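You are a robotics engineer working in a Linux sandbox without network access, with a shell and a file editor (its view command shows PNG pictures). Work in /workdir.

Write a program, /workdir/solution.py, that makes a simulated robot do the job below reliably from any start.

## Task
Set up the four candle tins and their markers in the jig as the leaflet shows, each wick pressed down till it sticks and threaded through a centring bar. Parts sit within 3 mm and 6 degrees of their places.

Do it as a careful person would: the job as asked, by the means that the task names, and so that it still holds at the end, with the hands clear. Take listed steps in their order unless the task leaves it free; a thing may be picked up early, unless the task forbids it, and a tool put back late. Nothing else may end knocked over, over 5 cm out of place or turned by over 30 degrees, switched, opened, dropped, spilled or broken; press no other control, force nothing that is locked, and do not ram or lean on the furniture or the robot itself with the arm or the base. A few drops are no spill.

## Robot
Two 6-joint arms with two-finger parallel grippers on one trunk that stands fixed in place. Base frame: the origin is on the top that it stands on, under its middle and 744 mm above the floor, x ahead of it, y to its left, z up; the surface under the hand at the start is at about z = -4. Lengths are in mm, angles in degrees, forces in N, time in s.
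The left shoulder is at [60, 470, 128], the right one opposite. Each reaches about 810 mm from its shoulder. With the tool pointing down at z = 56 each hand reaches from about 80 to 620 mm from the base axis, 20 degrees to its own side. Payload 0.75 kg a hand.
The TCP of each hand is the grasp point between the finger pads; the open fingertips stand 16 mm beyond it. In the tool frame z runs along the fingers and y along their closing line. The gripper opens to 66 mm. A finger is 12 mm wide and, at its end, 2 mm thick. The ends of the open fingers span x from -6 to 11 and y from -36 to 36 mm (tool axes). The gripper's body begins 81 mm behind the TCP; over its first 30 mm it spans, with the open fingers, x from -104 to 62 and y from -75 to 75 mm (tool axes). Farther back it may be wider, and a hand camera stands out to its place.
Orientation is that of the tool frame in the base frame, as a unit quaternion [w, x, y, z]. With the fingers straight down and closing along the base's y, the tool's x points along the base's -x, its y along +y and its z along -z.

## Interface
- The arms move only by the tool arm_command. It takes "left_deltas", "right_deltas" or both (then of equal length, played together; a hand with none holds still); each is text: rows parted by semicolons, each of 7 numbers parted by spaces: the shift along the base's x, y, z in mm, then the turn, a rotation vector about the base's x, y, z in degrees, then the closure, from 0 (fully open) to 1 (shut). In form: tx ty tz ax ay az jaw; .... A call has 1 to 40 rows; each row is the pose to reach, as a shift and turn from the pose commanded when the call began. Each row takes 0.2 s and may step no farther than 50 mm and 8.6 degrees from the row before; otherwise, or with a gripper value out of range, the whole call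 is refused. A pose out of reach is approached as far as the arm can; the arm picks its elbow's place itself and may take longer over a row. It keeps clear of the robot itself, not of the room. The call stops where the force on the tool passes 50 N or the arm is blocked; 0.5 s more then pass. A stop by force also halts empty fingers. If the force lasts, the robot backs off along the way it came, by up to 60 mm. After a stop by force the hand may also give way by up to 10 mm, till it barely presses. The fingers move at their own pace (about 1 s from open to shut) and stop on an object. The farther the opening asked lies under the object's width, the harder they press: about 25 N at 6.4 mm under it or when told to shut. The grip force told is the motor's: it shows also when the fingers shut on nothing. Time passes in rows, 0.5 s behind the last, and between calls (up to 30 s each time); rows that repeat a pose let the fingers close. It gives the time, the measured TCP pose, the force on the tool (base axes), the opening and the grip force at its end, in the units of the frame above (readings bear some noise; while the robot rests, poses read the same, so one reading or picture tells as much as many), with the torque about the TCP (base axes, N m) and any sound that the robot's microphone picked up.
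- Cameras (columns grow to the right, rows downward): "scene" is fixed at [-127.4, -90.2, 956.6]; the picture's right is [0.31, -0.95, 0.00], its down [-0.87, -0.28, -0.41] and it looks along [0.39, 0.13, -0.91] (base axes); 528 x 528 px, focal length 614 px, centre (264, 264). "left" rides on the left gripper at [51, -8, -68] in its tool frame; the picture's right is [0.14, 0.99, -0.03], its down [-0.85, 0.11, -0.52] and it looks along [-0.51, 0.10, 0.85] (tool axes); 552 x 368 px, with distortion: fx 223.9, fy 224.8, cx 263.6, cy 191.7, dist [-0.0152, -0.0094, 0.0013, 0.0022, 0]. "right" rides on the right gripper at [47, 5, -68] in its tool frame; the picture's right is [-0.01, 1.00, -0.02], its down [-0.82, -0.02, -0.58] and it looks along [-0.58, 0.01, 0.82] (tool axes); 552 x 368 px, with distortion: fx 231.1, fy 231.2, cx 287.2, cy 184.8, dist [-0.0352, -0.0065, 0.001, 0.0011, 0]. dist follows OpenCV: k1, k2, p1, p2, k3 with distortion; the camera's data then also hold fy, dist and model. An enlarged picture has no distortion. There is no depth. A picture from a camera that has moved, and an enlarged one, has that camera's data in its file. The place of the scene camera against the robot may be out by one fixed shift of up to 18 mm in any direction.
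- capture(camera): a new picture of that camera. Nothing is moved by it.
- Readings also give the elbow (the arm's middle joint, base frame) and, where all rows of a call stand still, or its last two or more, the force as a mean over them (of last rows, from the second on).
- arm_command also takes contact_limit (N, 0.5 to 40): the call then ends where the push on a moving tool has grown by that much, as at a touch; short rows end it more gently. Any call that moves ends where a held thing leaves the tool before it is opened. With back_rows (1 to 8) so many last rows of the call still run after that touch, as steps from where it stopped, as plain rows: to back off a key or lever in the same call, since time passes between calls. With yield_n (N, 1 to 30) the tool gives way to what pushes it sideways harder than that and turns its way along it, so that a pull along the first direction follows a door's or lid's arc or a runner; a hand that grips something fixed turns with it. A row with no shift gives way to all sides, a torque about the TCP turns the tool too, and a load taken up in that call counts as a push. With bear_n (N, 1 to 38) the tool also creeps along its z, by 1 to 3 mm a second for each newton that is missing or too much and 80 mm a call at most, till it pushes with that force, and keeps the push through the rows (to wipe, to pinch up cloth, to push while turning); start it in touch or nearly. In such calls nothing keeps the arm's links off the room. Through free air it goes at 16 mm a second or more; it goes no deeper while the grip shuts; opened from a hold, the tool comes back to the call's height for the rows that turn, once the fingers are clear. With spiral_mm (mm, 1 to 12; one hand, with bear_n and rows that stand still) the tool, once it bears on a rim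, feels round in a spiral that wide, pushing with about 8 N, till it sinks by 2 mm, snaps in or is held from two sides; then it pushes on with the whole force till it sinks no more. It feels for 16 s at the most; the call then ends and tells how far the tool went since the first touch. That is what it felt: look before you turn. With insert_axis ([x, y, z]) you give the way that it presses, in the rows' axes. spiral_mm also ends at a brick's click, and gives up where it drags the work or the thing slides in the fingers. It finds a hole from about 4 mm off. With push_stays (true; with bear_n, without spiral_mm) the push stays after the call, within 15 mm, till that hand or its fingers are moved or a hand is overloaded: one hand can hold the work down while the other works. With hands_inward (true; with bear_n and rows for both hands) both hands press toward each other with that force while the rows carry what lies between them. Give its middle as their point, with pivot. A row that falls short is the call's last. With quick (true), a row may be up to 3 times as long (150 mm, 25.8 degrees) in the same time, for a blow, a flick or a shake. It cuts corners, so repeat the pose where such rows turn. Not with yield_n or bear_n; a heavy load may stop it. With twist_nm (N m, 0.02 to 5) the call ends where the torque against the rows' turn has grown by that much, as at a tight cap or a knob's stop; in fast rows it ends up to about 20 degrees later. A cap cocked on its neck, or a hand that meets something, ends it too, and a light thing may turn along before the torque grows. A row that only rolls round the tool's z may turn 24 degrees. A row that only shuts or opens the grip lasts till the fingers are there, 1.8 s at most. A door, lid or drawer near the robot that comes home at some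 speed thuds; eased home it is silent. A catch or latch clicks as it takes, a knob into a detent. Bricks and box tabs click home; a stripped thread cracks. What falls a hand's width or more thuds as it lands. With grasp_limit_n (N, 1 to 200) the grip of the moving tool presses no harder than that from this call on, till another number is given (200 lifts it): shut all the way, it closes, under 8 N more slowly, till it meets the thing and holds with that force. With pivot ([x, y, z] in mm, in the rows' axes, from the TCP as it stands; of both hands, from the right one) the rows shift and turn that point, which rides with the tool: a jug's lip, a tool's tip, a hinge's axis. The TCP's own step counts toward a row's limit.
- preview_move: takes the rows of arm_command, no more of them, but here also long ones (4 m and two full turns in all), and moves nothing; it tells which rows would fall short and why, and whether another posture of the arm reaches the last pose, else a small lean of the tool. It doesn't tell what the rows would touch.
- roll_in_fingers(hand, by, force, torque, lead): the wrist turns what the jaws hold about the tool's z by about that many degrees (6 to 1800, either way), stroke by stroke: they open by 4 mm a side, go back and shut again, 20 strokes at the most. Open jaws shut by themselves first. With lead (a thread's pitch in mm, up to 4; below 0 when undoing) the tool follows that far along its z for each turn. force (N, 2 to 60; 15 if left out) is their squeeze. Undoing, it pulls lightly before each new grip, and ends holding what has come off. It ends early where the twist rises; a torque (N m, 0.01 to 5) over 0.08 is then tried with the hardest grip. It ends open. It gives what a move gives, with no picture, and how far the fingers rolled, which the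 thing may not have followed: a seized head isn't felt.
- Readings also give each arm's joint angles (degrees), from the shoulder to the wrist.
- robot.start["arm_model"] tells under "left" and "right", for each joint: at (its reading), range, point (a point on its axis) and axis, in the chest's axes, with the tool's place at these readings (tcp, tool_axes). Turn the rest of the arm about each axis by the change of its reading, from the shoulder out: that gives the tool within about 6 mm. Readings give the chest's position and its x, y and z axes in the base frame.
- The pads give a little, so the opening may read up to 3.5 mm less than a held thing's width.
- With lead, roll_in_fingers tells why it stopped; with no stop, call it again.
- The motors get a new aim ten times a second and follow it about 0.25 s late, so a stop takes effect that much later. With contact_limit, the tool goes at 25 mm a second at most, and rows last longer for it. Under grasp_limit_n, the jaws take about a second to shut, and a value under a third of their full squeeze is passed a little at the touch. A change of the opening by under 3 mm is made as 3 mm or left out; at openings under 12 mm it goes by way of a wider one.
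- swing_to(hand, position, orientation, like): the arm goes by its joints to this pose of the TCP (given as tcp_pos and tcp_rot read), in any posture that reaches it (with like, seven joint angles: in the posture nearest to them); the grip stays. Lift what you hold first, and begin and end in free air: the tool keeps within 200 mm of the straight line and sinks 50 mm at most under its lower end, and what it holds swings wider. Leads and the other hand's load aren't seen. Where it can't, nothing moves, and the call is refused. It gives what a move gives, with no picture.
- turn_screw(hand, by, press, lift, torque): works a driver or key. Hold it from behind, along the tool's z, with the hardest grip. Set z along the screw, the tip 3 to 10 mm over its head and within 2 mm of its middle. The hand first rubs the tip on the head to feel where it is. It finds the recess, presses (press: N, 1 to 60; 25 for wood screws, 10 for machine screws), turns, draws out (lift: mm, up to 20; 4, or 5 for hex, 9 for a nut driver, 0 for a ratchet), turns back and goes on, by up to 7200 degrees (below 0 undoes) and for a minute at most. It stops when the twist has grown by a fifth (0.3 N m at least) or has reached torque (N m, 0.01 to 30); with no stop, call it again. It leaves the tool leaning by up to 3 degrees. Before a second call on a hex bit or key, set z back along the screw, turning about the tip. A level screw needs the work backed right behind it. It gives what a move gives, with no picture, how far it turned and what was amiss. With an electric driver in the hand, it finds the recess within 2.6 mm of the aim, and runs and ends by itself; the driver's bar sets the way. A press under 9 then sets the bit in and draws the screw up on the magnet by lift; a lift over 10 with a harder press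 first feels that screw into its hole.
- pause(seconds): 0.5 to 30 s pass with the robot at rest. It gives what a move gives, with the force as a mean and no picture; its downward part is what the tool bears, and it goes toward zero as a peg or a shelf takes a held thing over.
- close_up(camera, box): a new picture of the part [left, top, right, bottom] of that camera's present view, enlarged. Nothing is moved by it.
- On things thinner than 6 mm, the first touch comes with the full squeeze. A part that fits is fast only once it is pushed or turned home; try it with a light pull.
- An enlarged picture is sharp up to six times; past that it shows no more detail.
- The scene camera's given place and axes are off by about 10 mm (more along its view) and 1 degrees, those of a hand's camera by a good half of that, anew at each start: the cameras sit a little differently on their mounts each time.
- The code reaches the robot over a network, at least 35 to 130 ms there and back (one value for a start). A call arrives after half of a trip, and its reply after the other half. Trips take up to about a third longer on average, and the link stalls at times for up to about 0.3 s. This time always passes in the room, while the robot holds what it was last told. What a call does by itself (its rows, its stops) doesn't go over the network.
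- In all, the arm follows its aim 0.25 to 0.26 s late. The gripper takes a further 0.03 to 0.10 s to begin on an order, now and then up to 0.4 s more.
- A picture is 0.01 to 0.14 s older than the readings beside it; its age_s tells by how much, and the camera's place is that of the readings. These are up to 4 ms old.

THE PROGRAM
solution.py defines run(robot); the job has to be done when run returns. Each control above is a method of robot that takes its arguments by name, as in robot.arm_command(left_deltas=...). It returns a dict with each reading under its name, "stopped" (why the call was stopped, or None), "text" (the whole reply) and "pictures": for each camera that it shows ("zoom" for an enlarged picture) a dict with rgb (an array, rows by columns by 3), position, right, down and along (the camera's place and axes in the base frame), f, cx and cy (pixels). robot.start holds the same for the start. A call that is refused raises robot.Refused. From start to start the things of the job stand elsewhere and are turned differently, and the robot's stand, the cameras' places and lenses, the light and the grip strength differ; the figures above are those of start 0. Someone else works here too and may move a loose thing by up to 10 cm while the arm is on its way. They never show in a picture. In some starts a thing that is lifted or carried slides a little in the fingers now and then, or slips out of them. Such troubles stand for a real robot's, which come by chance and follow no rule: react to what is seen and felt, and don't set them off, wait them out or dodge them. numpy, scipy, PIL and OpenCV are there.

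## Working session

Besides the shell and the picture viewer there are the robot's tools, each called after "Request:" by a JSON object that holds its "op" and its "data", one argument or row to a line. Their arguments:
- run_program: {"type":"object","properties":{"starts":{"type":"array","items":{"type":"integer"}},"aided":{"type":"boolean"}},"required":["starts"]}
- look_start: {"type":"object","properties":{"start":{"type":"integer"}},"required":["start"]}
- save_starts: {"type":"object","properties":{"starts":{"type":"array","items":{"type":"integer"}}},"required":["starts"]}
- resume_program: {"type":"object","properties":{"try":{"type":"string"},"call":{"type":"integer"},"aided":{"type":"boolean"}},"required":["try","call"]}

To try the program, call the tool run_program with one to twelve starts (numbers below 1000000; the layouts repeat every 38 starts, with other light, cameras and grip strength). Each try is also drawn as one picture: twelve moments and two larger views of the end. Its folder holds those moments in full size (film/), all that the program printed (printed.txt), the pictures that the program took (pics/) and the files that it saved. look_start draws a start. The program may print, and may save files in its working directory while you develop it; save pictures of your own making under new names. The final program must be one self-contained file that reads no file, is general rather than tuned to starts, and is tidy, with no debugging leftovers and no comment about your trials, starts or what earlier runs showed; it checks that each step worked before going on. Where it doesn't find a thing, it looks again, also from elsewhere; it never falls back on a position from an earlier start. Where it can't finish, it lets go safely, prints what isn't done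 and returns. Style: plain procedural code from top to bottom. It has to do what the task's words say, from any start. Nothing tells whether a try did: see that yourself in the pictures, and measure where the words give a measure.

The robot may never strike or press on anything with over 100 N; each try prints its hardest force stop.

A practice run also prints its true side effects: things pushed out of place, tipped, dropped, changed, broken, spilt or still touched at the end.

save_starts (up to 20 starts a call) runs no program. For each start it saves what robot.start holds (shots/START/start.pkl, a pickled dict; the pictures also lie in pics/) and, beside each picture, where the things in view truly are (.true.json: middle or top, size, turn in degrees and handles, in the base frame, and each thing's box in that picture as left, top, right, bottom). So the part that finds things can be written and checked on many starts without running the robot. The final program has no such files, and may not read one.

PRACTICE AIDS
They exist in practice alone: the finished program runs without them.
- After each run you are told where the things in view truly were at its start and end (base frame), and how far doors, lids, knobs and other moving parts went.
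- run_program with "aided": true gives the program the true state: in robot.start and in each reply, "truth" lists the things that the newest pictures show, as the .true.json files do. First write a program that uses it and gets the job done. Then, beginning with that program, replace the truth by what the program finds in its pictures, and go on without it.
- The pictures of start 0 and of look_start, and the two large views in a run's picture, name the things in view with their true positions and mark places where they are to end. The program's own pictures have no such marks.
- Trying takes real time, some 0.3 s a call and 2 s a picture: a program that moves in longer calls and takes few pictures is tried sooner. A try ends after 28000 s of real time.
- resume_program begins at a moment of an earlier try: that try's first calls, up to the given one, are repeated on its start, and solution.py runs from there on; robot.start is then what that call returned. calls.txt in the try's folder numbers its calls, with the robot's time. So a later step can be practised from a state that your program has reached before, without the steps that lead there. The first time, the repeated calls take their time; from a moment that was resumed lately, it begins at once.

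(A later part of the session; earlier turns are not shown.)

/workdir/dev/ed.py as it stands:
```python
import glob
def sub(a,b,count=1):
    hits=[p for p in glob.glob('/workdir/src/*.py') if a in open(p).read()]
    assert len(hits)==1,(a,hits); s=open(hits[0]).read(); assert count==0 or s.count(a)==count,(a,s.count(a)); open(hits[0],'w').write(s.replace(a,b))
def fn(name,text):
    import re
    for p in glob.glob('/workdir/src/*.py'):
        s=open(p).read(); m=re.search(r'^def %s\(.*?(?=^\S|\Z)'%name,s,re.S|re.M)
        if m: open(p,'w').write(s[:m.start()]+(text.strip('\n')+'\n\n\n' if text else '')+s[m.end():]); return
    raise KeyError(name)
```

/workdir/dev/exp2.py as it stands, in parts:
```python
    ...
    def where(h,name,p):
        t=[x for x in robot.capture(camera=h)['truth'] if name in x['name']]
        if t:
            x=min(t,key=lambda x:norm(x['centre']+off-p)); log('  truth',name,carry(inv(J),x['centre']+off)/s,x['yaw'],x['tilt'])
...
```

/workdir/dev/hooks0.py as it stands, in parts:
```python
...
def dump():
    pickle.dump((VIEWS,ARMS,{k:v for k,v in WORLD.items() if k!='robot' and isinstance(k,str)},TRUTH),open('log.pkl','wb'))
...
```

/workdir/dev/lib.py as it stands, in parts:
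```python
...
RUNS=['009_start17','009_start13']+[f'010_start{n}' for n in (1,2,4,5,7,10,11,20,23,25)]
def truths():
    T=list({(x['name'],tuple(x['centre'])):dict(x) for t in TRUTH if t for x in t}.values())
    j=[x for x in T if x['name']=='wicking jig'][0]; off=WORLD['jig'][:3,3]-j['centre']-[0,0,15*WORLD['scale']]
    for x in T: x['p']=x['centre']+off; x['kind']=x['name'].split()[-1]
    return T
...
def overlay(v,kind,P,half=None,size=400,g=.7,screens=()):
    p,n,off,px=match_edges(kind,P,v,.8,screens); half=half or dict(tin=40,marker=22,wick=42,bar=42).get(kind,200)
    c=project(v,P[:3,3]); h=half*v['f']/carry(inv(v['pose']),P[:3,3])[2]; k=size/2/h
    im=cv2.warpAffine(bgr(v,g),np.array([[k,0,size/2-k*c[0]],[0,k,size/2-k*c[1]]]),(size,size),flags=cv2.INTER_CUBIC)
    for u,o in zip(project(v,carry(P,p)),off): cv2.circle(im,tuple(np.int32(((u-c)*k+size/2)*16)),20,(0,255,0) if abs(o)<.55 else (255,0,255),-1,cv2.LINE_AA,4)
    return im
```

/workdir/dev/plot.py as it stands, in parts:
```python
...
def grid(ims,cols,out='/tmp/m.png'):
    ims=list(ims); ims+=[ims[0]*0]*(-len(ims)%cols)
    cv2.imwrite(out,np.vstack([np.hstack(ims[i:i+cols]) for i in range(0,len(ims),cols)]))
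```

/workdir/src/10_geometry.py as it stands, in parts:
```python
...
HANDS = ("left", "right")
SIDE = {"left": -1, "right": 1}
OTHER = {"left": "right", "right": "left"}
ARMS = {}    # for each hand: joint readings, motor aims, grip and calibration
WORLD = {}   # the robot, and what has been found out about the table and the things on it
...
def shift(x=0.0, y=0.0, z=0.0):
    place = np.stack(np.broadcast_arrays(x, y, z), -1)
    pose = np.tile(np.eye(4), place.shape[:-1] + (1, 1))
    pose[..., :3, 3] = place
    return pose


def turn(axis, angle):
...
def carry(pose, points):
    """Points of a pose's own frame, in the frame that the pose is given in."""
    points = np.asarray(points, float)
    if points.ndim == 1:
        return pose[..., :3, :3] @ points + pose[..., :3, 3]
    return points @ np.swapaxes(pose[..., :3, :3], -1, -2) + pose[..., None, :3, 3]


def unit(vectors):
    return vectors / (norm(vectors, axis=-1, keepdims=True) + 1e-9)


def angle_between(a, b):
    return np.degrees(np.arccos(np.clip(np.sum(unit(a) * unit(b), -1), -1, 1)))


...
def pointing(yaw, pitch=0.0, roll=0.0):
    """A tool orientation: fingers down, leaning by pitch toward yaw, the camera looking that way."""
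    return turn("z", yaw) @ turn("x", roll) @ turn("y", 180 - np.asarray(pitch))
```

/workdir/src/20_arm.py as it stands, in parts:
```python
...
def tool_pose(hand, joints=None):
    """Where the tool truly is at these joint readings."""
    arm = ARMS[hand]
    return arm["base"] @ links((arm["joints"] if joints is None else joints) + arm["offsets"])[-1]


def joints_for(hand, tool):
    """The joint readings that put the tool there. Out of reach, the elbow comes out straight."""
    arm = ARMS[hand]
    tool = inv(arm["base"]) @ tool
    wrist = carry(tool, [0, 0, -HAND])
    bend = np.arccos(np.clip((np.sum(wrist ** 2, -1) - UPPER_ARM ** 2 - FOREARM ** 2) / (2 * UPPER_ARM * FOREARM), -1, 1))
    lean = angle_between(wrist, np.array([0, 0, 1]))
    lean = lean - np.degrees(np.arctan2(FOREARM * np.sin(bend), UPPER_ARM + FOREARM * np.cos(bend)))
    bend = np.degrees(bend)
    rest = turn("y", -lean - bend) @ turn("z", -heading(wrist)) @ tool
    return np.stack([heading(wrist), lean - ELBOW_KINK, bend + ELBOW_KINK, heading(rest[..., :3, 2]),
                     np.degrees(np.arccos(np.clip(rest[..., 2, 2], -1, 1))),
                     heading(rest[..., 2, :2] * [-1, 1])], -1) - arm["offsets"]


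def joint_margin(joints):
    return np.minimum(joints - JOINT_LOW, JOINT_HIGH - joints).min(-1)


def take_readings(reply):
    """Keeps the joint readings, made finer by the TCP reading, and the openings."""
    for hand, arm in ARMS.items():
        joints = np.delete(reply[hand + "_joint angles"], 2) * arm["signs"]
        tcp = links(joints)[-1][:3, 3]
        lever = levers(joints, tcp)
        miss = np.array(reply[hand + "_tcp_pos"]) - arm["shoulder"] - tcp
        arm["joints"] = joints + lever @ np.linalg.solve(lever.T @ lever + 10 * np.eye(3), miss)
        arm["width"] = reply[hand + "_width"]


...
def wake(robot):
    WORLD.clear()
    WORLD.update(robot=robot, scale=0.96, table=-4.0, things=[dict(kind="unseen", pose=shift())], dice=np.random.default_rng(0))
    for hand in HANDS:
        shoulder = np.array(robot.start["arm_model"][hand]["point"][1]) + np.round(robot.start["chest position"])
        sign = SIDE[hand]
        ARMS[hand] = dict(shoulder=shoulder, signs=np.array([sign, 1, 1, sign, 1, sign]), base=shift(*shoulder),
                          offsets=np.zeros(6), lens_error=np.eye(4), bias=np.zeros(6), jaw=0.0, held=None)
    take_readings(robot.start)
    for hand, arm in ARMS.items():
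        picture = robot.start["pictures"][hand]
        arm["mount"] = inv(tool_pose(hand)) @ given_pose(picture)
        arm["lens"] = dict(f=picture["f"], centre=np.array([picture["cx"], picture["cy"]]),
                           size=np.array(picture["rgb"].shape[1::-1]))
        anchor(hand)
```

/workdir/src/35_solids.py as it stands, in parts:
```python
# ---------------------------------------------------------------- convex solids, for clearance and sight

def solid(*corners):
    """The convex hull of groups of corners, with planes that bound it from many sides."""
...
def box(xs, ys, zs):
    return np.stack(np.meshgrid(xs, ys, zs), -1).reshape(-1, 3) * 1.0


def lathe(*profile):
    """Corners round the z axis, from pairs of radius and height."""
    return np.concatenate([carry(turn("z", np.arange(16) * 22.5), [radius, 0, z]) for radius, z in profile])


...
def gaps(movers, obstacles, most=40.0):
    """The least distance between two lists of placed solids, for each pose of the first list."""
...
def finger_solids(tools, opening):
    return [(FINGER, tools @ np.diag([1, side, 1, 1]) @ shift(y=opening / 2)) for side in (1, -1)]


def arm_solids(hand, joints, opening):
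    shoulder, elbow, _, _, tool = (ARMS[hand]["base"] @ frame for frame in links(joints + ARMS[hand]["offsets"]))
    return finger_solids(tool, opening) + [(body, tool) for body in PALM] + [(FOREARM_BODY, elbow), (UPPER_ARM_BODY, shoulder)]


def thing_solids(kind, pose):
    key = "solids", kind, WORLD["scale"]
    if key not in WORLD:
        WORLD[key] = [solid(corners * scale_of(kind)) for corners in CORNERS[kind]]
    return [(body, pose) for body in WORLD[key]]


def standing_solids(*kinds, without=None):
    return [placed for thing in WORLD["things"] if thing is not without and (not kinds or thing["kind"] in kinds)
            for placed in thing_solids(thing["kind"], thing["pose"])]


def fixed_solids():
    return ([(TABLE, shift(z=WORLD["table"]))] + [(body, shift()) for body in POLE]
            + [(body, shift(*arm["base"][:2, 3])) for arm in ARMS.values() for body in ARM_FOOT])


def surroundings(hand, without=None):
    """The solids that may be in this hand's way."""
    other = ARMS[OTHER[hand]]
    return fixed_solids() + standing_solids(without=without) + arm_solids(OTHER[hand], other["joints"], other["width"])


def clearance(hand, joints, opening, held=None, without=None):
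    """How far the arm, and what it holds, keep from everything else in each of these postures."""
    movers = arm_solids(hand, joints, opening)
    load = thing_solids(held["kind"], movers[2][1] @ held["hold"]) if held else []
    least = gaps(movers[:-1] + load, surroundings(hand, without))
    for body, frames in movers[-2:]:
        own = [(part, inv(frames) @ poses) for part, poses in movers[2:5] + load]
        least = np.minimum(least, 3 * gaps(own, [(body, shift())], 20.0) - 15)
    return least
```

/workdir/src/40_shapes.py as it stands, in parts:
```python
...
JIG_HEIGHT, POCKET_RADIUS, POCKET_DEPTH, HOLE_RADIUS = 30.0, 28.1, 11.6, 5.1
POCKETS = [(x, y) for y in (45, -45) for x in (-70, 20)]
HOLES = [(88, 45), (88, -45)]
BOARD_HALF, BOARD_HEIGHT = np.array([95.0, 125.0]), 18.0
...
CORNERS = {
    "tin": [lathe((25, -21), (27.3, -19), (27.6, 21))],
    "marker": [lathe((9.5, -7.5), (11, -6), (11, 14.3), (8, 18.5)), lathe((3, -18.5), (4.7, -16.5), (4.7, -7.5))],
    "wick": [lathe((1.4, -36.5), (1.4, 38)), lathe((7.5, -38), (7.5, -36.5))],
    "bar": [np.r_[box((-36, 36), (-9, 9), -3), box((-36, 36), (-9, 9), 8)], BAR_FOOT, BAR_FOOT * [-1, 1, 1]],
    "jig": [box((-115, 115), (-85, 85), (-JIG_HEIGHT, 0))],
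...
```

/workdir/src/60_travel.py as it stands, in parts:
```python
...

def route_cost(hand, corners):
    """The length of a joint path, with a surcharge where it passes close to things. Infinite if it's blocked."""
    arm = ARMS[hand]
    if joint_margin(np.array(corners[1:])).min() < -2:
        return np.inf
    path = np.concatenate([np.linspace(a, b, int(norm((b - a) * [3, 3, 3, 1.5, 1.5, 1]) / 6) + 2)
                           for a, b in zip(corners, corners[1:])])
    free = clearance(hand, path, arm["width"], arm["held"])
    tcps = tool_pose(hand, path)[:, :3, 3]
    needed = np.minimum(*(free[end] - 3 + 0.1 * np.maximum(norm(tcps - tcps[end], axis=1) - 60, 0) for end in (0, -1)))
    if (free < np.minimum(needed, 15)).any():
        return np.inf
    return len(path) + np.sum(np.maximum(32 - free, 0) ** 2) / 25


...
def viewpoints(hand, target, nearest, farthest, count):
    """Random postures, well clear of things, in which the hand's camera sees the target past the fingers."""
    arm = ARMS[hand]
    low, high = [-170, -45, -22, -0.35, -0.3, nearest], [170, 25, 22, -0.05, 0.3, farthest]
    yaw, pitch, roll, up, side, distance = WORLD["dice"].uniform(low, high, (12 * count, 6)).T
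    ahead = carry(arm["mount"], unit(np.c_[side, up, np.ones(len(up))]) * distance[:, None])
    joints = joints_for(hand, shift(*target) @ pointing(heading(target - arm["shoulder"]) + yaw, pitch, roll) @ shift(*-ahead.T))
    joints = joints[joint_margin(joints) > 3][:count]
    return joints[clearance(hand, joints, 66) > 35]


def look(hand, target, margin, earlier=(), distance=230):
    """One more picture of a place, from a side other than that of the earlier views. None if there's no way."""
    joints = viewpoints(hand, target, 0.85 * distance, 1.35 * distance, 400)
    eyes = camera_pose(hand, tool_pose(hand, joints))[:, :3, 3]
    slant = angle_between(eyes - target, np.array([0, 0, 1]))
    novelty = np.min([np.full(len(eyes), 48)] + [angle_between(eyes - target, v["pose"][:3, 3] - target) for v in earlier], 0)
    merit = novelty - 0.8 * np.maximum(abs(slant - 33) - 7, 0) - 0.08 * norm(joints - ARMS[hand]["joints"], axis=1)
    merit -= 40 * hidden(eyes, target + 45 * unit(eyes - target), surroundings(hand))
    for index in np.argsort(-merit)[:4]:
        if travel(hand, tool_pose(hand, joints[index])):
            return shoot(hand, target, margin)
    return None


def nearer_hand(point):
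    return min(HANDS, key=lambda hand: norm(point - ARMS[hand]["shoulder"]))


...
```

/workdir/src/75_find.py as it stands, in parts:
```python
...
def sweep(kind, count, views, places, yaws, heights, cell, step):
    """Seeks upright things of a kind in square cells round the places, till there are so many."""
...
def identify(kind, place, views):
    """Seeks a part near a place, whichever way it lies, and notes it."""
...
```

```bash
cd /workdir && cp -r src /tmp/src_bak1 && python3 - <<'EOF'
exec(open('dev/ed.py').read())
sub('''    """Keeps the joint readings, made finer by the TCP reading, and the openings."""
''','''    """Keeps the joint readings, made finer by the TCP reading, and the openings, and listens for a wick's pad."""
    WORLD["stuck"] |= "snap" in reply["text"]
''')
sub('''    WORLD.update(robot=robot, scale=0.96, table=-4.0, things=[dict(kind="unseen", pose=shift())], dice=np.random.default_rng(0))
''','''    WORLD.update(robot=robot, scale=0.96, table=-4.0, stuck=False, dice=np.random.default_rng(0),
                 things=[dict(kind="unseen", sort="unseen", pose=shift())])
''')
fn('surroundings','''
def surroundings(hand, without=None):
    """The solids that may be in this hand's way, or in the way of its sight."""
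    other = ARMS[OTHER[hand]]
    solids = fixed_solids() + arm_solids(OTHER[hand], other["joints"], other["width"])
    for thing in WORLD["things"]:
        if thing is not without:
            solids += thing_solids("tin wall" if thing["kind"] == "tin" else thing["kind"], thing["pose"])
    return solids
''')
fn('clearance','''
def clearance(hand, joints, opening, held=None, without=None):
    """How far the fingers and their load keep from everything else in each posture. The rest needs more room."""
    movers, obstacles = arm_solids(hand, joints, opening), surroundings(hand, without)
    load = thing_solids(held["kind"], movers[2][1] @ held["hold"]) if held else []
    least = np.minimum(gaps(movers[:2] + load, obstacles), gaps(movers[2:-1], obstacles, 46.0) - 6)
    for body, frames in movers[-2:]:
        own = [(part, inv(frames) @ poses) for part, poses in movers[2:5] + load]
        least = np.minimum(least, 3 * gaps(own, [(body, shift())], 20.0) - 15)
    return least
''')
sub('''    "marker": [lathe((9.5''','''    "tin wall": [carry(turn("z", angle + np.array([0, 22.5, 45])), box((26, 27.6), 0, (-21, 21))).reshape(-1, 3)
                 for angle in range(0, 360, 45)],
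    "marker": [lathe((9.5''')
sub('''    return len(path) + np.sum(np.maximum(32 - free, 0) ** 2) / 25
''','''    skimming = norm(np.diff(tcps[:, :2], axis=0), axis=1) @ (tcps[1:, 2] < WORLD["table"] + SAFE_HEIGHT)
    return len(path) + np.sum(np.maximum(32 - free, 0) ** 2) / 25 + skimming / 2
''')
sub('''def route_cost(''','''SAFE_HEIGHT = 125   # over the table; there the fingers pass over any part, even one that has been moved unseen


def route_cost(''')
sub('''    joints = joints[joint_margin(joints) > 3][:count]
''','''    joints = joints[(joint_margin(joints) > 3) & (tool_pose(hand, joints)[:, 2, 3] > WORLD["table"] + SAFE_HEIGHT)][:count]
''')
sub('def look(hand, target, margin, earlier=(), distance=230):','def look(hand, target, margin, earlier, distance, slant=33):')
sub('''    slant = angle_between(eyes - target, np.array([0, 0, 1]))
''','''    askew = abs(angle_between(eyes - target, UP) - slant)
''')
sub('np.maximum(abs(slant - 33) - 7, 0)','np.maximum(askew - 7, 0)')
sub('angle_between(wrist, np.array([0, 0, 1]))','angle_between(wrist, UP)')
sub('''ARMS = {}  ''','''UP = np.array([0.0, 0.0, 1.0])
ARMS = {}  ''')
EOF
cat > src/80_plan.py <<'EOF'


# ---------------------------------------------------------------- planning grips

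PAD_X, FINGERTIP = 3.7, 16.0     # the middle of the fingers' ends in the tool frame
HOVER = 58.0                     # how far over a grip or a release the straight way down begins
OPENING = {"tin": 66, "marker": 36, "wick": 16, "bar": 31}
# Where a part may be gripped: x and z of the spot, the closing line's turn about x, how far the
# fingertips pass the spot, the part's width there, and how much worse that grip is than the best.
GRIP_SPOTS = {
    "tin": [(0, 10, 0, 5, 55, 0), (0, 0, 0, 5, 55, 1)],
    "marker": [(0, 9, 0, 5, 22, 0), (0, 6, 0, 2, 22, 1)],
    "wick": [(0, 27, 0, 6, 2.8, 0), (0, -8, 0, 0.5, 2.8, 3), (0, -20, 0, 1, 2.8, 3)],
    "bar": [(x, 3, 0, 4, 18, abs(x) / 16) for x in (0, -12, 12, -28, 28)]
           + [(x, 2.5, roll, 3, 11, 1) for x in (-31, 0, 31) for roll in (-90, 90)],
}
REGRIP_COST = 12.0


def grips(kind):
    """The ways to hold a part: the tool's poses in the part's frame, the widths and the costs."""
    scale, found = WORLD["scale"], []
    for x, z, roll, depth, width, cost in GRIP_SPOTS[kind]:
        tools = (shift(x * scale, 0, z * scale) @ turn("x", roll) @ pointing(0, np.arange(-180, 180, 10))
                 @ shift(-PAD_X, 0, depth - FINGERTIP))
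        fitting = gaps(finger_solids(tools, width * scale + 1), thing_solids(kind, shift())) > 0
        found += [(tool, width * scale, cost) for tool in tools[fitting]]
    return map(np.array, zip(*found))


def spins(kind):
    """The turns that leave a part looking the same."""
    return turn("z", np.arange(0, 360, 180 if kind == "bar" else 10))


def backed(tools, distance):
    """The tool drawn back: upward, as far as that is square to the closing line."""
    closing = tools[..., :3, 1]
    return shift(*(distance * unit(UP - closing * closing[..., 2:])).T) @ tools


def tool_costs(hand, tools, kind, without=None):
    """How awkward it is to grip or release a part with each of these tool poses. Infinite where it can't be done."""
    shape, tools = tools.shape[:-2], tools.reshape(-1, 4, 4)
    lean = angle_between(tools[:, :3, 2], -UP)
    costs = np.where(lean < 64, (lean / 30) ** 2 + 10 * tools[:, 2, 1] ** 2, np.inf)
    for distance, room in ((0, 7), (HOVER, 15), (20, 7)):
        left = np.flatnonzero(np.isfinite(costs))
        joints = joints_for(hand, backed(tools[left], distance))
        margin = joint_margin(joints)
        costs[left] += np.where(margin > 1, np.maximum(1 - margin / 12, 0) ** 2, np.inf)
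        free = clearance(hand, joints[margin > 1], OPENING[kind], without=without)
        costs[left[margin > 1]] += np.where(free > 0, 6 * np.maximum(1 - free / room, 0) ** 2, np.inf)
    return costs.reshape(shape)


def grip_costs(kind, poses, tools, without=None):
    """The costs for each pose of a part, each hand, each grip and each spin."""
    tools = poses[:, None, None] @ spins(kind) @ tools[:, None]
    return np.stack([tool_costs(hand, tools, kind, without) for hand in HANDS], 1)


def rests(kind):
    """Poses in which a part may be put down for a new grip, at free spots of the table and the boards."""
    spots = box(np.arange(60, 520, 20), np.arange(-340, 341, 20), WORLD["table"])
    for board in things("board"):
        upon = (abs(carry(inv(board["pose"]), spots)[:, :2]) < BOARD_HALF * WORLD["scale"] - 45).all(1)
        spots[upon, 2] = board["pose"][2, 3]
    room = gaps([(solid(lathe((42, 8), (42, 80))), shift(*spots.T))], fixed_solids()[1:] + standing_solids(), 50.0)
    chosen = []
    for index in np.argsort(abs(spots[:, 1]) - 3 * room):
        if room[index] > 4 and len(chosen) < 6 and all(norm(spots[index] - spot) > 130 for spot in chosen):
            chosen.append(spots[index])
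    tipped = turn("z", np.arange(0, 360, 30)) @ turn("y", 90)
    upright = turn("z", np.arange(0, 180, 30 if kind == "bar" else 180))
    poses = upright if kind == "wick" else np.r_[upright, tipped]
    poses[:, 2, 3] = -carry(poses, np.concatenate(CORNERS[kind]))[..., 2].min(1) * WORLD["scale"]
    return (shift(*np.reshape(chosen, (-1, 3)).T)[:, None] @ poses).reshape(-1, 4, 4)


def plan(parts, seat):
    """Chooses which of the parts to take toward a seat, and how, by way of new grips where that is needed.

    Gives the part, the hand, the tool's pose, the grip, its width and where to put the part; None if there's no way.
    """
    kind = parts[0]["kind"]
    tools, widths, extras = grips(kind)
    taking = np.concatenate([grip_costs(kind, part["pose"][None], tools, part) for part in parts]) + extras[:, None]
    targets = seat[None]
    putting = onward = grip_costs(kind, targets, tools)
    if (taking.min(3) + onward.min(3)).min() > 1.5 * REGRIP_COST:
        targets = np.r_[targets, rests(kind)]
        putting = np.r_[putting, grip_costs(kind, targets[1:], tools)]
        remaining = np.r_[0, np.full(len(targets) - 1, np.inf)]
        for _ in range(4):
            onward = putting + remaining[:, None, None, None]
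            remaining[1:] = REGRIP_COST + (putting[1:].min(3) + extras + onward.min((0, 3))).min((1, 2))
    total = taking + onward.min((0, 3))[..., None]
    if np.isinf(total.min()):
        return None
    part, hand, grip, spin = np.unravel_index(total.argmin(), total.shape)
    target, twist = np.unravel_index(onward[:, hand, grip].argmin(), onward[:, hand, grip].shape)
    return dict(part=parts[part], kind=kind, hand=HANDS[hand], hold=inv(tools[grip]), width=widths[grip],
                start=parts[part]["pose"] @ spins(kind)[spin], goal=targets[target] @ spins(kind)[twist], final=target == 0,
                cost=total.min())
EOF
cat > dev/mkworlds.py <<'EOF'
exec(open('dev/lib.py').read())
GOOD_SHARE=.45; W={}
for r in RUNS[int(sys.argv[1])::2]:
    V=load(r); T=truths(); vs=[v for v in V if v['tag'][:4]=='tile']
    WORLD['things']=[dict(kind='jig',sort='jig',pose=WORLD['jig'])]
    sweep("leaflet", 1, vs, np.array([(500, 50)]), np.arange(-18, 19, 3), 0, 340, 10)
    sweep("board", 2, vs, np.array([(320, 310), (320, -220)]), np.arange(0, 180, 5), BOARD_HEIGHT * WORLD["scale"], 340, 10)
    t0=time.time()
    for x in T:
        c=[v for v in V if v['tag'][0]=='close' and v['tag'][2]==x['centre']]
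        if c: identify(x['kind'],x['p'],c)
        for v in c: [v.pop(k) for k in list(v) if k in('rgb','distances',('slopes',False))]
    print(r,len(WORLD['things']),time.time()-t0,flush=True); W[r]=WORLD['things']
pickle.dump(W,open(f'dev/worlds{sys.argv[1]}.pkl','wb'))
EOF
export OMP_NUM_THREADS=1 OPENBLAS_NUM_THREADS=1; python3 dev/mkworlds.py 0 & python3 dev/mkworlds.py 1; wait
```

```text
Traceback (most recent call last):
  File "/workdir/dev/mkworlds.py", line 10, in <module>
    c=[v for v in V if v['tag'][0]=='close' and v['tag'][2]==x['centre']]
                       ~~~~~~~~^^^
IndexError: string index out of range
Traceback (most recent call last):
  File "/workdir/dev/mkworlds.py", line 10, in <module>
    c=[v for v in V if v['tag'][0]=='close' and v['tag'][2]==x['centre']]
                       ~~~~~~~~^^^
IndexError: string index out of range
```

```bash
cd /workdir && sed -i "s/v\['tag'\]\[0\]=='close'/v['tag'][:1]==('close',)/" dev/mkworlds.py; export OMP_NUM_THREADS=1 OPENBLAS_NUM_THREADS=1; python3 dev/mkworlds.py 0 & python3 dev/mkworlds.py 1; wait
```

```text
009_start13 18 22.626545906066895
009_start17 18 23.8746497631073
010_start2 18 21.841682195663452
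010_start1 18 23.30238127708435
010_start5 18 21.98708486557007
010_start4 18 22.38994073867798
010_start10 18 22.602797985076904
010_start7 18 22.472853660583496
010_start20 18 19.542760610580444
010_start11 18 23.071646451950073
010_start25 18 23.361738443374634
010_start23 18 23.12520933151245
```

```bash
cd /workdir && cat > src/90_job.py <<'EOF'


# ---------------------------------------------------------------- the job

# The leaflet's steps: the sort of part for the jig's row at +y and for that at -y, the places, and the
# height of a part's middle over the jig's top.
STEPS = [("black tin", "gold tin", POCKETS, 21 - POCKET_DEPTH),
         ("wick", "wick", POCKETS, 28.3),
         ("bar", "bar", POCKETS, 33.2),
         ("purple marker", "yellow marker", HOLES, 7.5)]


def seats():
    """The sorts of part and their poses in the jig's frame. Within a step, those far from the parts come first."""
    ordered = []
    for first, second, places, height in STEPS:
        step = [(first if y > 0 else second, shift(*np.array([x, y, height]) * WORLD["scale"])) for x, y in places]
        supply = np.mean([part["pose"][:3, 3] for part in things(first, second, "jig")], 0)
        shoulder = ARMS[nearer_hand(supply)]["shoulder"]
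        ordered += sorted(step, key=lambda seat: -norm((WORLD["jig"] @ seat[1])[:3, 3] - shoulder))
    return ordered
EOF
cat >> dev/lib.py <<'EOF'
def world(r):
    V=load(r); W={}
    for k in (0,1): W.update(pickle.load(open(f'/workdir/dev/worlds{k}.pkl','rb')))
    WORLD['things']=W[r]
    for h in HANDS: ARMS[h]['joints']=joints_for(h,shift(240, -370 * SIDE[h], 200) @ pointing(75 * SIDE[h], 12))
    return V
def lean(T): return angle_between(T[:3,2],-UP)
def brief(m):
    return f"{m['kind'][0]}{m['hand'][0].upper()}{m['cost']:.0f}({lean(m['start']@inv(m['hold'])):.0f},{lean(m['goal']@inv(m['hold'])):.0f})"+('' if m['final'] else '>%d,%d,%s'%(*m['goal'][:2,3],'up' if m['goal'][2,2]>.5 else 'tip'))
EOF
cat > dev/t_plan.py <<'EOF'
exec(open('dev/lib.py').read())
for r in RUNS[int(sys.argv[1])::2]:
    world(r); t0=time.time(); out=[]
    for sort,seat in seats():
        for k in range(6):
            m=plan([p for p in things(sort) if not p.get('seated')],WORLD['jig']@seat)
            if m is None: out.append('NONE '+sort); break
            out.append(brief(m)); m['part']['pose']=m['goal']
            if m['final']: m['part']['seated']=True; break
    print(r[4:],round(time.time()-t0),*out,flush=True)
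EOF
export OMP_NUM_THREADS=1 OPENBLAS_NUM_THREADS=1; python3 dev/t_plan.py 0 & python3 dev/t_plan.py 1; wait
```

```text
start13 18 tL0(1,0) tL0(0,0) tL0(1,0) tL0(1,0) wL1(20,20) wL2(20,20) wR0(10,10) wR0(10,10) bL6(20,20) bR14(0,0)>160,-20,up bL2(10,10) bL10(50,50) bR16(21,10)>160,-20,up bL3(10,10) mL0(10,10) mL6(41,50)
start17 20 tL0(1,0) tL0(16,10) tL0(0,0) tL0(1,0) wR0(10,10) wR0(0,0) wR0(0,0) wR0(0,0) bR4(7,20) bR28(30,60)>360,200,tip bL8(50,40) NONE bar NONE bar mL0(1,0) mL0(10,10)
start2 9 tL0(1,0) tL0(1,0) tL0(1,0) tL0(1,0) wR1(20,20) wR1(20,20) wR0(0,0) wR0(0,0) bR4(20,20) bR4(20,20) bR3(10,10) bR7(16,30) mL0(10,10) mL0(0,0)
start5 7 tL0(1,0) tL0(0,0) tL0(1,0) tL0(0,0) wL2(30,30) wR2(30,30) wR1(20,20) wR0(10,10) bR5(4,30) bR5(30,30) bR4(20,20) bR4(10,10) mL0(10,10) mL1(9,10)
start1 22 tL0(1,0) tL0(1,0) tL0(0,0) tL0(1,0) wL0(10,10) wL1(20,20) wR1(20,20) wR0(10,10) bL6(0,0) bR17(0,0)>140,-20,up bL4(0,0) NONE bar NONE bar mL0(10,10) mL0(0,0)
start10 14 tL0(0,0) tL0(1,0) tL0(0,0) tL0(1,0) wR0(10,10) wR0(0,0) wR0(0,0) wR0(0,0) bR3(1,0) bR5(4,30) bR5(7,0) bL28(40,50)>380,140,tip bR8(50,40) mL0(1,0) mL6(42,50)
start4 14 tL0(1,0) tL0(1,0) tL0(1,0) tL0(1,0) wL1(20,20) wL1(20,20) wR0(9,10) wR0(0,0) bR4(4,30) bR3(20,20) bR3(10,10) bR28(30,60)>340,-140,tip bR8(50,40) mL0(0,0) mL0(0,0)
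start7 12 tL0(1,0) tL0(0,0) tL0(2,0) tL0(1,0) wL1(20,20) wL1(20,20) wR2(30,30) wR1(20,20) bL5(30,30) bR16(0,0)>180,0,up bL4(0,0) bR7(30,30) bR4(20,20) mL1(10,10) mL0(9,10)
start20 32 tL0(1,0) tL0(0,0) tL0(1,0) tL0(1,0) wL1(20,20) wL2(30,30) wR2(30,30) wR1(20,20) bL4(10,10) bR16(0,0)>160,0,up bL4(10,10) bR15(39,60) bR19(12,0)>160,0,up bL4(10,10) mL19(9,10)>100,120,tip mR6(40,50) mL22(10,10)>100,120,tip mR6(40,50)
start11 12 tL0(1,0) tL0(1,0) tL0(1,0) tL0(12,10) wL2(31,30) wR4(40,40) wR2(30,30) wR1(20,20) bL4(20,20) bR16(1,0)>160,0,up bL4(10,10) bR9(40,40) bR6(20,20) mR6(41,50) mL0(0,0)
start25 10 tL0(1,0) tL0(1,0) tL0(1,0) tL0(1,0) wR1(19,20) wR0(10,10) wR0(0,0) wR0(0,0) bR4(20,20) bR3(10,10) bR4(7,20) bR4(6,20) mL0(10,10) mL0(9,10)
start23 13 tL0(9,10) tL0(0,0) tL0(1,0) tL0(16,10) wR0(10,10) wR0(0,0) wR0(0,0) wR0(0,0) bR4(10,10) bR4(0,0) bR4(0,0) NONE bar mL2(19,20) mL0(10,10)
```

```bash
cd /workdir && cat > /tmp/a.py <<'EOF'
exec(open('dev/lib.py').read())
ims=[]
for r in ('009_start17','010_start1','010_start23','010_start20'):
    V=world(r); tools,widths,extras=grips('bar')
    for p in things('bar'):
        c=grip_costs('bar',p['pose'][None],tools,p)[0]
        print(r,p['pose'][:3,3],p['pose'][2,:3],[(int(np.isfinite(x[widths>14]).sum()),int(np.isfinite(x[widths<14]).sum()),round(x.min(),1)) for x in c])
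        if abs(p['pose'][2,2]-1)>.1:
            vs=[v for v in V if v['tag'][:1]==('close',) and norm(np.array(v['tag'][2])-p['pose'][:3,3])<12]
            ims.append(overlay(vs[0],'bar',p['pose'],70,300))
print(len(tools),(widths<14).sum())
grid(ims,4)
EOF
rm -f /tmp/m.png; python3 /tmp/a.py
```

```text
009_start17 [ 123.17 -220.8     3.96] [-0.    1.   -0.01] [(0, 0, np.float64(inf)), (0, 12, np.float64(0.5))]
009_start17 [ 411.1  -251.16    2.82] [0. 1. 0.] [(0, 0, np.float64(inf)), (0, 14, np.float64(2.2))]
009_start17 [ 371.3  -382.7    11.92] [ 0.45 -0.    0.89] [(0, 0, np.float64(inf)), (73, 0, np.float64(0.0))]
009_start17 [ 303.47 -143.29    2.59] [-0.01 -0.   -1.  ] [(0, 0, np.float64(inf)), (23, 0, np.float64(4.1))]
010_start1 [238.55 -45.62   3.35] [-0. -0.  1.] [(10, 0, np.float64(0.1)), (7, 0, np.float64(0.1))]
010_start1 [ 376.37 -258.18    2.91] [0. 1. 0.] [(0, 0, np.float64(inf)), (0, 16, np.float64(1.1))]
010_start1 [414.54  13.96   3.34] [-0.    0.01 -1.  ] [(6, 0, np.float64(5.2)), (0, 0, np.float64(inf))]
010_start1 [ 489.12 -240.76    2.09] [0.   0.01 1.  ] [(0, 0, np.float64(inf)), (41, 0, np.float64(0.6))]
010_start23 [ 184.21 -208.3     4.72] [-0.  0.  1.] [(19, 0, np.float64(2.1)), (86, 0, np.float64(0.1))]
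010_start23 [ 473.42 -297.92    4.88] [-0.   -0.01  1.  ] [(0, 0, np.float64(inf)), (0, 0, np.float64(inf))]
010_start23 [ 400.13 -283.03   21.74] [-0. -0.  1.] [(0, 0, np.float64(inf)), (64, 0, np.float64(0.0))]
010_start23 [ 316.48 -287.36   21.47] [0. 0. 1.] [(0, 0, np.float64(inf)), (82, 0, np.float64(0.1))]
010_start20 [155.49 -65.01   0.58] [0.   0.01 1.  ] [(71, 0, np.float64(0.0)), (87, 0, np.float64(0.0))]
010_start20 [ 317.15 -215.7    16.83] [0.   0.2  0.98] [(0, 0, np.float64(inf)), (67, 0, np.float64(3.1))]
010_start20 [ 372.92 -202.99   17.83] [-0. -0.  1.] [(0, 0, np.float64(inf)), (73, 0, np.float64(0.0))]
010_start20 [ 458.91 -240.33   12.64] [0.42 0.35 0.84] [(0, 0, np.float64(inf)), (50, 0, np.float64(1.8))]
264 84
```

View /tmp/m.png

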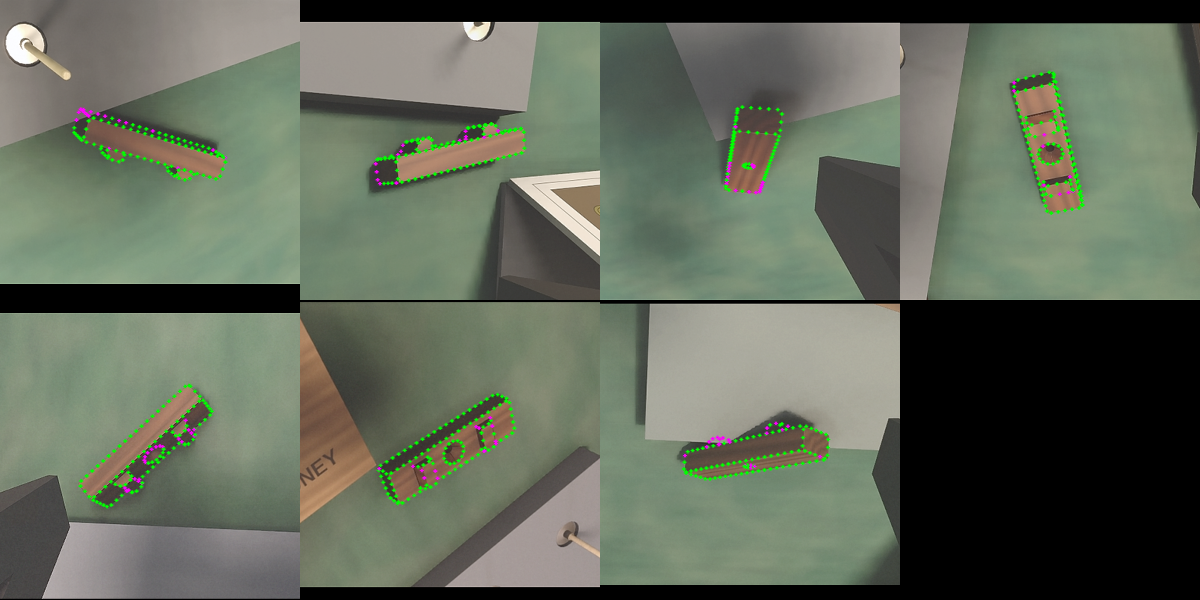

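```bash
cd /workdir && cat > /tmp/a.py <<'EOF'
exec(open('dev/lib.py').read())
V=world('010_start23'); p=things('bar')[1]
vs=[v for v in V if v['tag'][:1]==('close',) and norm(np.array(v['tag'][2])-p['pose'][:3,3])<12]
grid([overlay(v,'bar',p['pose'],70,330) for v in vs],3)
for b in things('board'): print(carry(inv(b['pose'])@p['pose'],CORNERS['bar'][0][4:]*WORLD['scale']), BOARD_HALF*WORLD['scale'])
T=pickle.load(open('dev/truth26.pkl','rb'))
for k in range(26):
    s=[x for x in T[k] if x['name']=='wicking jig'][0]['size'][0]/230; WORLD['scale']=s
    big=[]
    for x in T[k]:
        kind=x['name'].split()[-1]
        if kind in('board','jig'): big+=thing_solids(kind,shift(*x['centre'])@turn('z',x['yaw'])@shift(z=(9 if kind=='board' else 15)*s))
    o=[]
    for x in T[k]:
        kind=x['name'].split()[-1]
        if kind=='bar' and (x['tilt']<3 or x['tilt']>80):
            P=shift(*x['centre'])@turn('z',x['yaw'])@turn('x',x['tilt'])
            g=[gaps([(solid(box((a-5,a+5),(-9*s,9*s),(-3,3))),(shift(z=3)@P)[None])],big)[0] for a in (-30,0,30)]
            if min(g)<14 and x['centre'][2]<12: o.append((x['tilt'],np.round(g).tolist()))
    print(k,sum('bar' in x['name'] for x in T[k]),sum('board' in x['name'] for x in T[k]),o)
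EOF
rm -f /tmp/m.png; python3 /tmp/a.py
```

```text
[[-101.17 -138.92   -1.79]
 [ -34.11 -135.93   -1.89]
 [-101.92 -122.15   -1.87]
 [ -34.85 -119.17   -1.97]] [ 88.58 116.55]
[[-674.26  -67.29   -1.25]
 [-607.3   -71.98   -1.39]
 [-673.09  -50.54   -1.3 ]
 [-606.12  -55.24   -1.44]] [ 88.58 116.55]
0 4 1 []
1 4 1 [(0, [3.0, 2.0, 19.0]), (90, [40.0, 31.0, 10.0]), (0, [39.0, 11.0, 10.0])]
2 4 1 []
3 4 1 []
4 4 0 []
5 4 1 []
6 4 1 []
7 4 1 []
8 4 1 [(90, [12.0, 23.0, 37.0])]
9 4 1 []
10 4 1 []
11 4 1 []
12 4 1 []
13 4 1 []
14 4 1 []
15 4 1 []
16 4 1 []
17 4 0 []
18 4 1 []
19 4 1 []
20 4 1 []
21 4 1 []
22 4 0 []
23 4 1 [(0, [7.0, 4.0, 2.0])]
24 4 1 []
25 4 1 []
```

View /tmp/m.png

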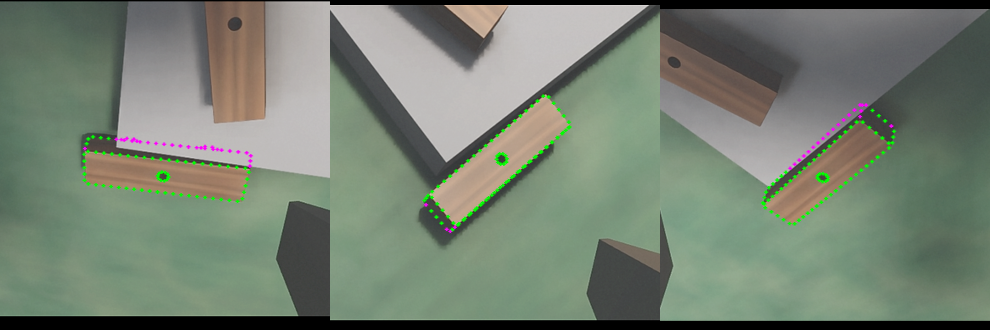

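```bash
cd /workdir && python3 - <<'EOF'
exec(open('dev/ed.py').read())
sub('''OPENING = {"tin": 66, "marker": 36, "wick": 16, "bar": 31}
''','')
sub('(0, -12, 12, -28, 28)]','(0, -12, 12, -24, 24, -33, 33)]')
sub('for x in (-31, 0, 31) for roll','for x in (-32, 0, 32) for roll')
fn('tool_costs','''
def tool_costs(hand, tools, widths, without=None):
    """How awkward it is to grip or release a part with each of these tool poses. Infinite where it can't be done."""
    shape, tools = tools.shape[:-2], tools.reshape(-1, 4, 4)
    openings = np.broadcast_to(widths, shape).ravel() + 5
    lean = angle_between(tools[:, :3, 2], -UP)
    costs = np.where(lean < 64, (lean / 30) ** 2 + 10 * tools[:, 2, 1] ** 2, np.inf)
    for distance, room in ((0, 8), (HOVER, 15), (20, 8)):
        left = np.flatnonzero(np.isfinite(costs))
        joints = joints_for(hand, backed(tools[left], distance))
        margin = joint_margin(joints)
        costs[left] += np.where(margin > 1, np.maximum(1 - margin / 12, 0) ** 2, np.inf)
        left, joints = left[margin > 1], joints[margin > 1]
        free = clearance(hand, joints, openings[left], without=without)
        costs[left] += np.where(free > 0, 6 * np.maximum(1 - free / room, 0) ** 2, np.inf)
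    return costs.reshape(shape)


def opening_for(hand, tool, width, without=None):
    """The opening that shares the room fairly between the fingers' inner and outer sides."""
    openings = np.minimum(width + np.arange(5, 16, 2), 66)
    free = clearance(hand, np.tile(joints_for(hand, tool), (len(openings), 1)), openings, without=without)
    return openings[np.argmin(np.exp((width - openings) / 4) + np.exp(-free / 2))]
''')
fn('grip_costs','''
def grip_costs(kind, poses, tools, widths, without=None):
    """The costs for each pose of a part, each hand, each grip and each spin."""
    tools = poses[:, None, None] @ spins(kind) @ tools[:, None]
    return np.stack([tool_costs(hand, tools, widths[:, None], without) for hand in HANDS], 1)
''')
sub('part["pose"][None], tools, part)','part["pose"][None], tools, widths, part)')
sub('grip_costs(kind, targets, tools)','grip_costs(kind, targets, tools, widths)')
sub('grip_costs(kind, targets[1:], tools)','grip_costs(kind, targets[1:], tools, widths)')
sub('''    tipped = turn("z", np.arange(0, 360, 30)) @ turn("y", 90)
    upright = turn("z", np.arange(0, 180, 30 if kind == "bar" else 180))
    poses = upright if kind == "wick" else np.r_[upright, tipped]
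''','''    poses = np.concatenate([turn("z", np.arange(0, span, 30)) @ turn(axis, angle) for axis, angle, span in RESTS[kind]])
''')
sub('''REGRIP_COST = 12.0
''','''# How a part may be put down in between: tipped about an axis by an angle, and then turned within a span.
RESTS = {"tin": [("y", 0, 1), ("y", 90, 360)], "marker": [("y", 0, 1), ("y", 90, 360)], "wick": [("y", 0, 1), ("y", 94.6, 360)],
         "bar": [("y", 0, 180), ("y", 90, 360), ("x", 90, 360), ("x", 180, 180)]}
REGRIP_COST = 12.0
''')
EOF
sed -i "s/'up' if m\['goal'\]\[2,2\]>.5 else 'tip'/'xyz'[abs(m['goal'][2,:3]).argmax()]+'-+'[int(m['goal'][2,:3].sum()>0)]/" dev/lib.py
export OMP_NUM_THREADS=1 OPENBLAS_NUM_THREADS=1; /usr/bin/time -f %MkB python3 dev/t_plan.py 0 & python3 dev/t_plan.py 1; wait
```

```text
start13 25 tL0(1,0) tL0(0,0) tL0(1,0) tL0(1,0) wL1(20,20) wL2(20,20) wR0(10,10) wR0(10,10) bL4(20,20) bR13(0,0)>160,-20,z+ bL1(10,10) bL10(50,50) bR15(28,0)>160,-20,z+ bL1(0,0) mL0(10,10) mL6(41,50)
start2 10 tL0(1,0) tL0(1,0) tL0(1,0) tL0(1,0) wR1(20,20) wR1(20,20) wR0(0,0) wR0(0,0) bR2(20,20) bR2(20,20) bR1(0,0) bR7(16,30) mL0(10,10) mL0(0,0)
start5 9 tL0(1,0) tL0(0,0) tL0(1,0) tL0(0,0) wL2(30,30) wR2(30,30) wR1(20,20) wR0(10,10) bR5(4,30) bR4(30,30) bR3(20,20) bR2(10,10) mL1(10,10) mL1(9,10)
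start10 16 tL0(0,0) tL0(1,0) tL0(0,0) tL0(1,0) wR0(10,10) wR0(0,0) wR0(0,0) wR0(0,0) bR2(1,0) bR3(7,0) bR4(6,20) bL27(40,50)>380,140,x- bR6(40,50) mL0(1,0) mL7(42,50)
start20 25 tL0(1,0) tL0(0,0) tL0(1,0) tL0(1,0) wL1(20,20) wL2(30,30) wR2(30,30) wR1(20,20) bL1(1,0) bR14(0,0)>160,0,z+ bL1(0,0) bR11(39,60) bR13(41,40) mL19(9,10)>100,120,x+ mR6(40,50) mL10(34,60)
start25 10 tL0(1,0) tL0(1,0) tL0(1,0) tL0(1,0) wR1(19,20) wR0(10,10) wR0(0,0) wR0(0,0) bR3(20,20) bR1(3,0) bR3(7,20) bR4(6,20) mL0(10,10) mL0(9,10)bash: /usr/bin/time: No such file or directory
```

```bash
cd /workdir && echo "import resource; print(resource.getrusage(0).ru_maxrss/1e3)" >> dev/t_plan.py; export OMP_NUM_THREADS=1 OPENBLAS_NUM_THREADS=1; python3 dev/t_plan.py 0
```

```text
start17 37 tL0(1,0) tL0(16,10) tL0(0,0) tL0(1,0) wR0(10,10) wR0(0,0) wR0(0,0) wR0(0,0) bR3(7,20) bR27(30,60)>360,200,x- bL7(50,40) bR41(10,10)>480,-320,y- bR27(40,50)>100,-100,x- bR7(50,40) NONE bar mL0(1,0) mL0(10,10)
start1 39 tL0(1,0) tL0(1,0) tL0(0,0) tL0(1,0) wL0(10,10) wL1(20,20) wR1(20,20) wR0(10,10) bL6(0,0) bR15(0,0)>140,-20,z+ bL2(0,0) bR42(0,0)>420,-100,y+ bR27(40,50)>340,-100,x- bL7(50,40) NONE bar mL0(10,10) mL0(0,0)
start4 18 tL0(1,0) tL0(1,0) tL0(1,0) tL0(1,0) wL1(20,20) wL1(20,20) wR0(9,10) wR0(0,0) bR4(4,30) bR2(20,20) bR1(10,10) bR27(40,50)>340,-140,x+ bR7(50,40) mL0(0,0) mL0(0,0)
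start7 15 tL0(1,0) tL0(0,0) tL0(2,0) tL0(1,0) wL1(20,20) wL1(20,20) wR2(30,30) wR1(20,20) bL4(30,30) bR14(0,0)>180,0,z+ bL1(0,0) bR7(30,30) bR3(20,20) mL1(10,10) mL0(9,10)
start11 17 tL0(1,0) tL0(1,0) tL0(1,0) tL0(12,10) wL2(31,30) wR4(40,40) wR2(30,30) wR1(20,20) bL3(20,20) bR14(1,0)>160,0,z+ bL1(0,0) bR9(40,40) bR4(20,20) mR6(41,50) mL0(0,0)
start23 10 tL0(9,10) tL0(0,0) tL0(1,0) tL0(16,10) wR0(10,10) wR0(0,0) wR0(0,0) wR0(0,0) bR2(10,10) bR2(0,0) bR2(10,10) bR7(20,20) mL3(29,30) mL0(10,10)
418.828
```

```bash
cd /workdir && cat > /tmp/a.py <<'EOF'
exec(open('dev/lib.py').read())
V=world('009_start17'); tools,widths,extras=grips('bar'); R=rests('bar'); print(np.unique(R[:,:2,3],axis=0).tolist())
C=grip_costs('bar',R,tools,widths).min(3)
p=things('bar')[3]; c=grip_costs('bar',p['pose'][None],tools,widths,p)[0].min(2)
ang=np.round(np.degrees(np.arctan2(tools[:,0,2],-tools[:,2,2]))).astype(int)
f=lambda x:sorted(set(ang[np.isfinite(x)&(widths>14)].tolist()))
print([f(x) for x in c])
for i in list(range(6,18))+list(range(30,36)): print(i,R[i,:3,3],[f(x) for x in C[i]])
EOF
python3 /tmp/a.py
```

```text
[[60.0, 260.0], [80.0, 120.0], [100.0, -100.0], [260.0, -260.0], [380.0, -100.0], [500.0, -320.0]]
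[[], [-180, -170, 170]]
6 [ 100.   -100.     29.46] [[-90, -80, -70, -60, 60, 70, 80, 90], [-110, -100, -90, -80, -70, -60, -50, -40, 40, 50, 60, 70, 80, 90, 100, 110]]
7 [ 100.   -100.     29.46] [[-90, -80, -70, -60, -50, -40, -30, 40, 50, 60, 70, 80, 90], [-150, -140, -130, -120, -110, -100, -90, -80, -70, -60, 40, 50, 60, 70, 80, 90, 100, 110, 120, 130, 140, 150]]
8 [ 100.   -100.     29.46] [[-90, -80, -70, -60, -50, -40, -30, 40, 50, 60, 70, 80, 90], [-150, -140, -130, -120, -110, -100, -90, -80, -70, -60, 50, 60, 70, 80, 90, 100, 110, 120, 130, 140, 150]]
9 [ 100.   -100.     29.46] [[-90, -80, -70], [-120, 70, 80, 90, 100, 110, 120]]
10 [ 100.   -100.     29.46] [[-90, -80], [-120, -110, -100, -90, -80, 110, 120, 130, 140, 150]]
11 [ 100.   -100.     29.46] [[-90], [-120, -110, -100, -90, -80, 110, 120, 130, 140, 150]]
12 [ 100.   -100.     29.46] [[-120, -110, -100, -90, 90, 100, 110, 120], [-140, -130, -120, -110, -100, -90, -80, -70, 70, 80, 90, 100, 110, 120, 130, 140]]
13 [ 100.   -100.     29.46] [[-140, -130, -120, -110, -100, -90, 90, 100, 110, 120, 130, 140, 150], [-140, -130, -120, -110, -100, -90, -80, -70, -60, -50, -40, -30, 30, 40, 50, 60, 70, 80, 90, 100, 110, 120]]
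14 [ 100.   -100.     29.46] [[-140, -130, -120, -110, -100, -90, 90, 100, 110, 120, 130, 140, 150], [-130, -120, -110, -100, -90, -80, -70, -60, -50, -40, -30, 30, 40, 50, 60, 70, 80, 90, 100, 110, 120]]
15 [ 100.   -100.     29.46] [[90, 100, 110], [-110, -100, -90, -80, -70, -60, 60]]
16 [ 100.   -100.     29.46] [[90, 100], [-80, -70, -60, -50, -40, -30, 50, 60, 70, 80, 90, 100]]
17 [ 100.   -100.     29.46] [[90], [-80, -70, -60, -50, -40, -30, 60, 70, 80, 90, 100]]
30 [ 100.   -100.      2.29] [[-180, 170], [-180, 170]]
31 [ 100.   -100.      2.29] [[-180, 170], [-180, 170]]
32 [ 100.   -100.      2.29] [[-180, 170], [-180, 170]]
33 [ 100.   -100.      2.29] [[-180, 170], [-180, 170]]
34 [ 100.   -100.      2.29] [[-180, 170], [-180, 170]]
35 [ 100.   -100.      2.29] [[-180, 170], [-180, 170]]
```

```bash
cd /workdir && python3 - <<'EOF'
exec(open('dev/ed.py').read())
sub('[(x, 3, 0, 4, 18,','[(x, 0.5, 0, 1.5, 18,')
EOF
export OMP_NUM_THREADS=1 OPENBLAS_NUM_THREADS=1; python3 dev/t_plan.py 0 | sed 's/ [tw][LR][0-9]*([0-9,]*)//g' & python3 dev/t_plan.py 1| sed 's/ [tw][LR][0-9]*([0-9,]*)//g'; wait
```

```text
start13 27 bL4(20,20) bR13(0,0)>160,-20,z+ bL1(10,10) bL10(50,50) bR15(28,0)>160,-20,z+ bL1(0,0) mL0(10,10) mL6(41,50)
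start2 10 bR3(20,20) bR3(20,20) bR1(0,0) bR7(16,30) mL0(10,10) mL0(0,0)
start5 9 bR5(4,30) bR5(30,30) bR3(20,20) bR2(10,10) mL1(10,10) mL1(9,10)
start10 19 bR1(1,0) bR3(7,0) bR4(6,20) bL27(40,50)>380,140,x- bR7(40,50) mL0(1,0) mL7(42,50)
start20 26 bL1(1,0) bR14(0,0)>160,0,z+ bL1(0,0) bR11(39,60) bR13(41,40) mL19(9,10)>100,120,x+ mR6(40,50) mL10(34,60)
start25 9 bR3(20,20) bR1(3,0) bR3(7,20) bR4(6,20) mL0(10,10) mL0(9,10)
493.848
start17 41 bR3(7,20) bR27(30,60)>100,-100,x- bL8(40,50) bR27(40,50)>380,-120,x+ bL7(40,50) bR41(10,10)>80,120,y- bL27(30,60)>60,-240,x- bR7(40,50) mL0(1,0) mL0(10,10)
start1 43 bL6(10,10) bR15(0,0)>140,-20,z+ bL1(0,0) bR33(30,60)>420,-100,x+ bL7(40,50) bR42(0,0)>60,-140,y+ bR27(40,50)>140,-20,x- bL7(40,50) mL0(10,10) mL0(0,0)
start4 18 bR4(4,30) bR2(20,20) bR2(10,10) bR27(40,50)>340,-140,x+ bR7(50,40) mL0(0,0) mL0(0,0)
start7 14 bL5(30,30) bR14(0,0)>180,0,z+ bL1(0,0) bR7(30,30) bR3(20,20) mL1(10,10) mL0(9,10)
start11 17 bL3(20,20) bR14(1,0)>160,0,z+ bL1(0,0) bR8(30,30) bR4(20,20) mR6(41,50) mL0(0,0)
start23 9 bR2(10,10) bR2(0,0) bR2(10,10) bR6(20,20) mL3(29,30) mL0(10,10)
416.188
```

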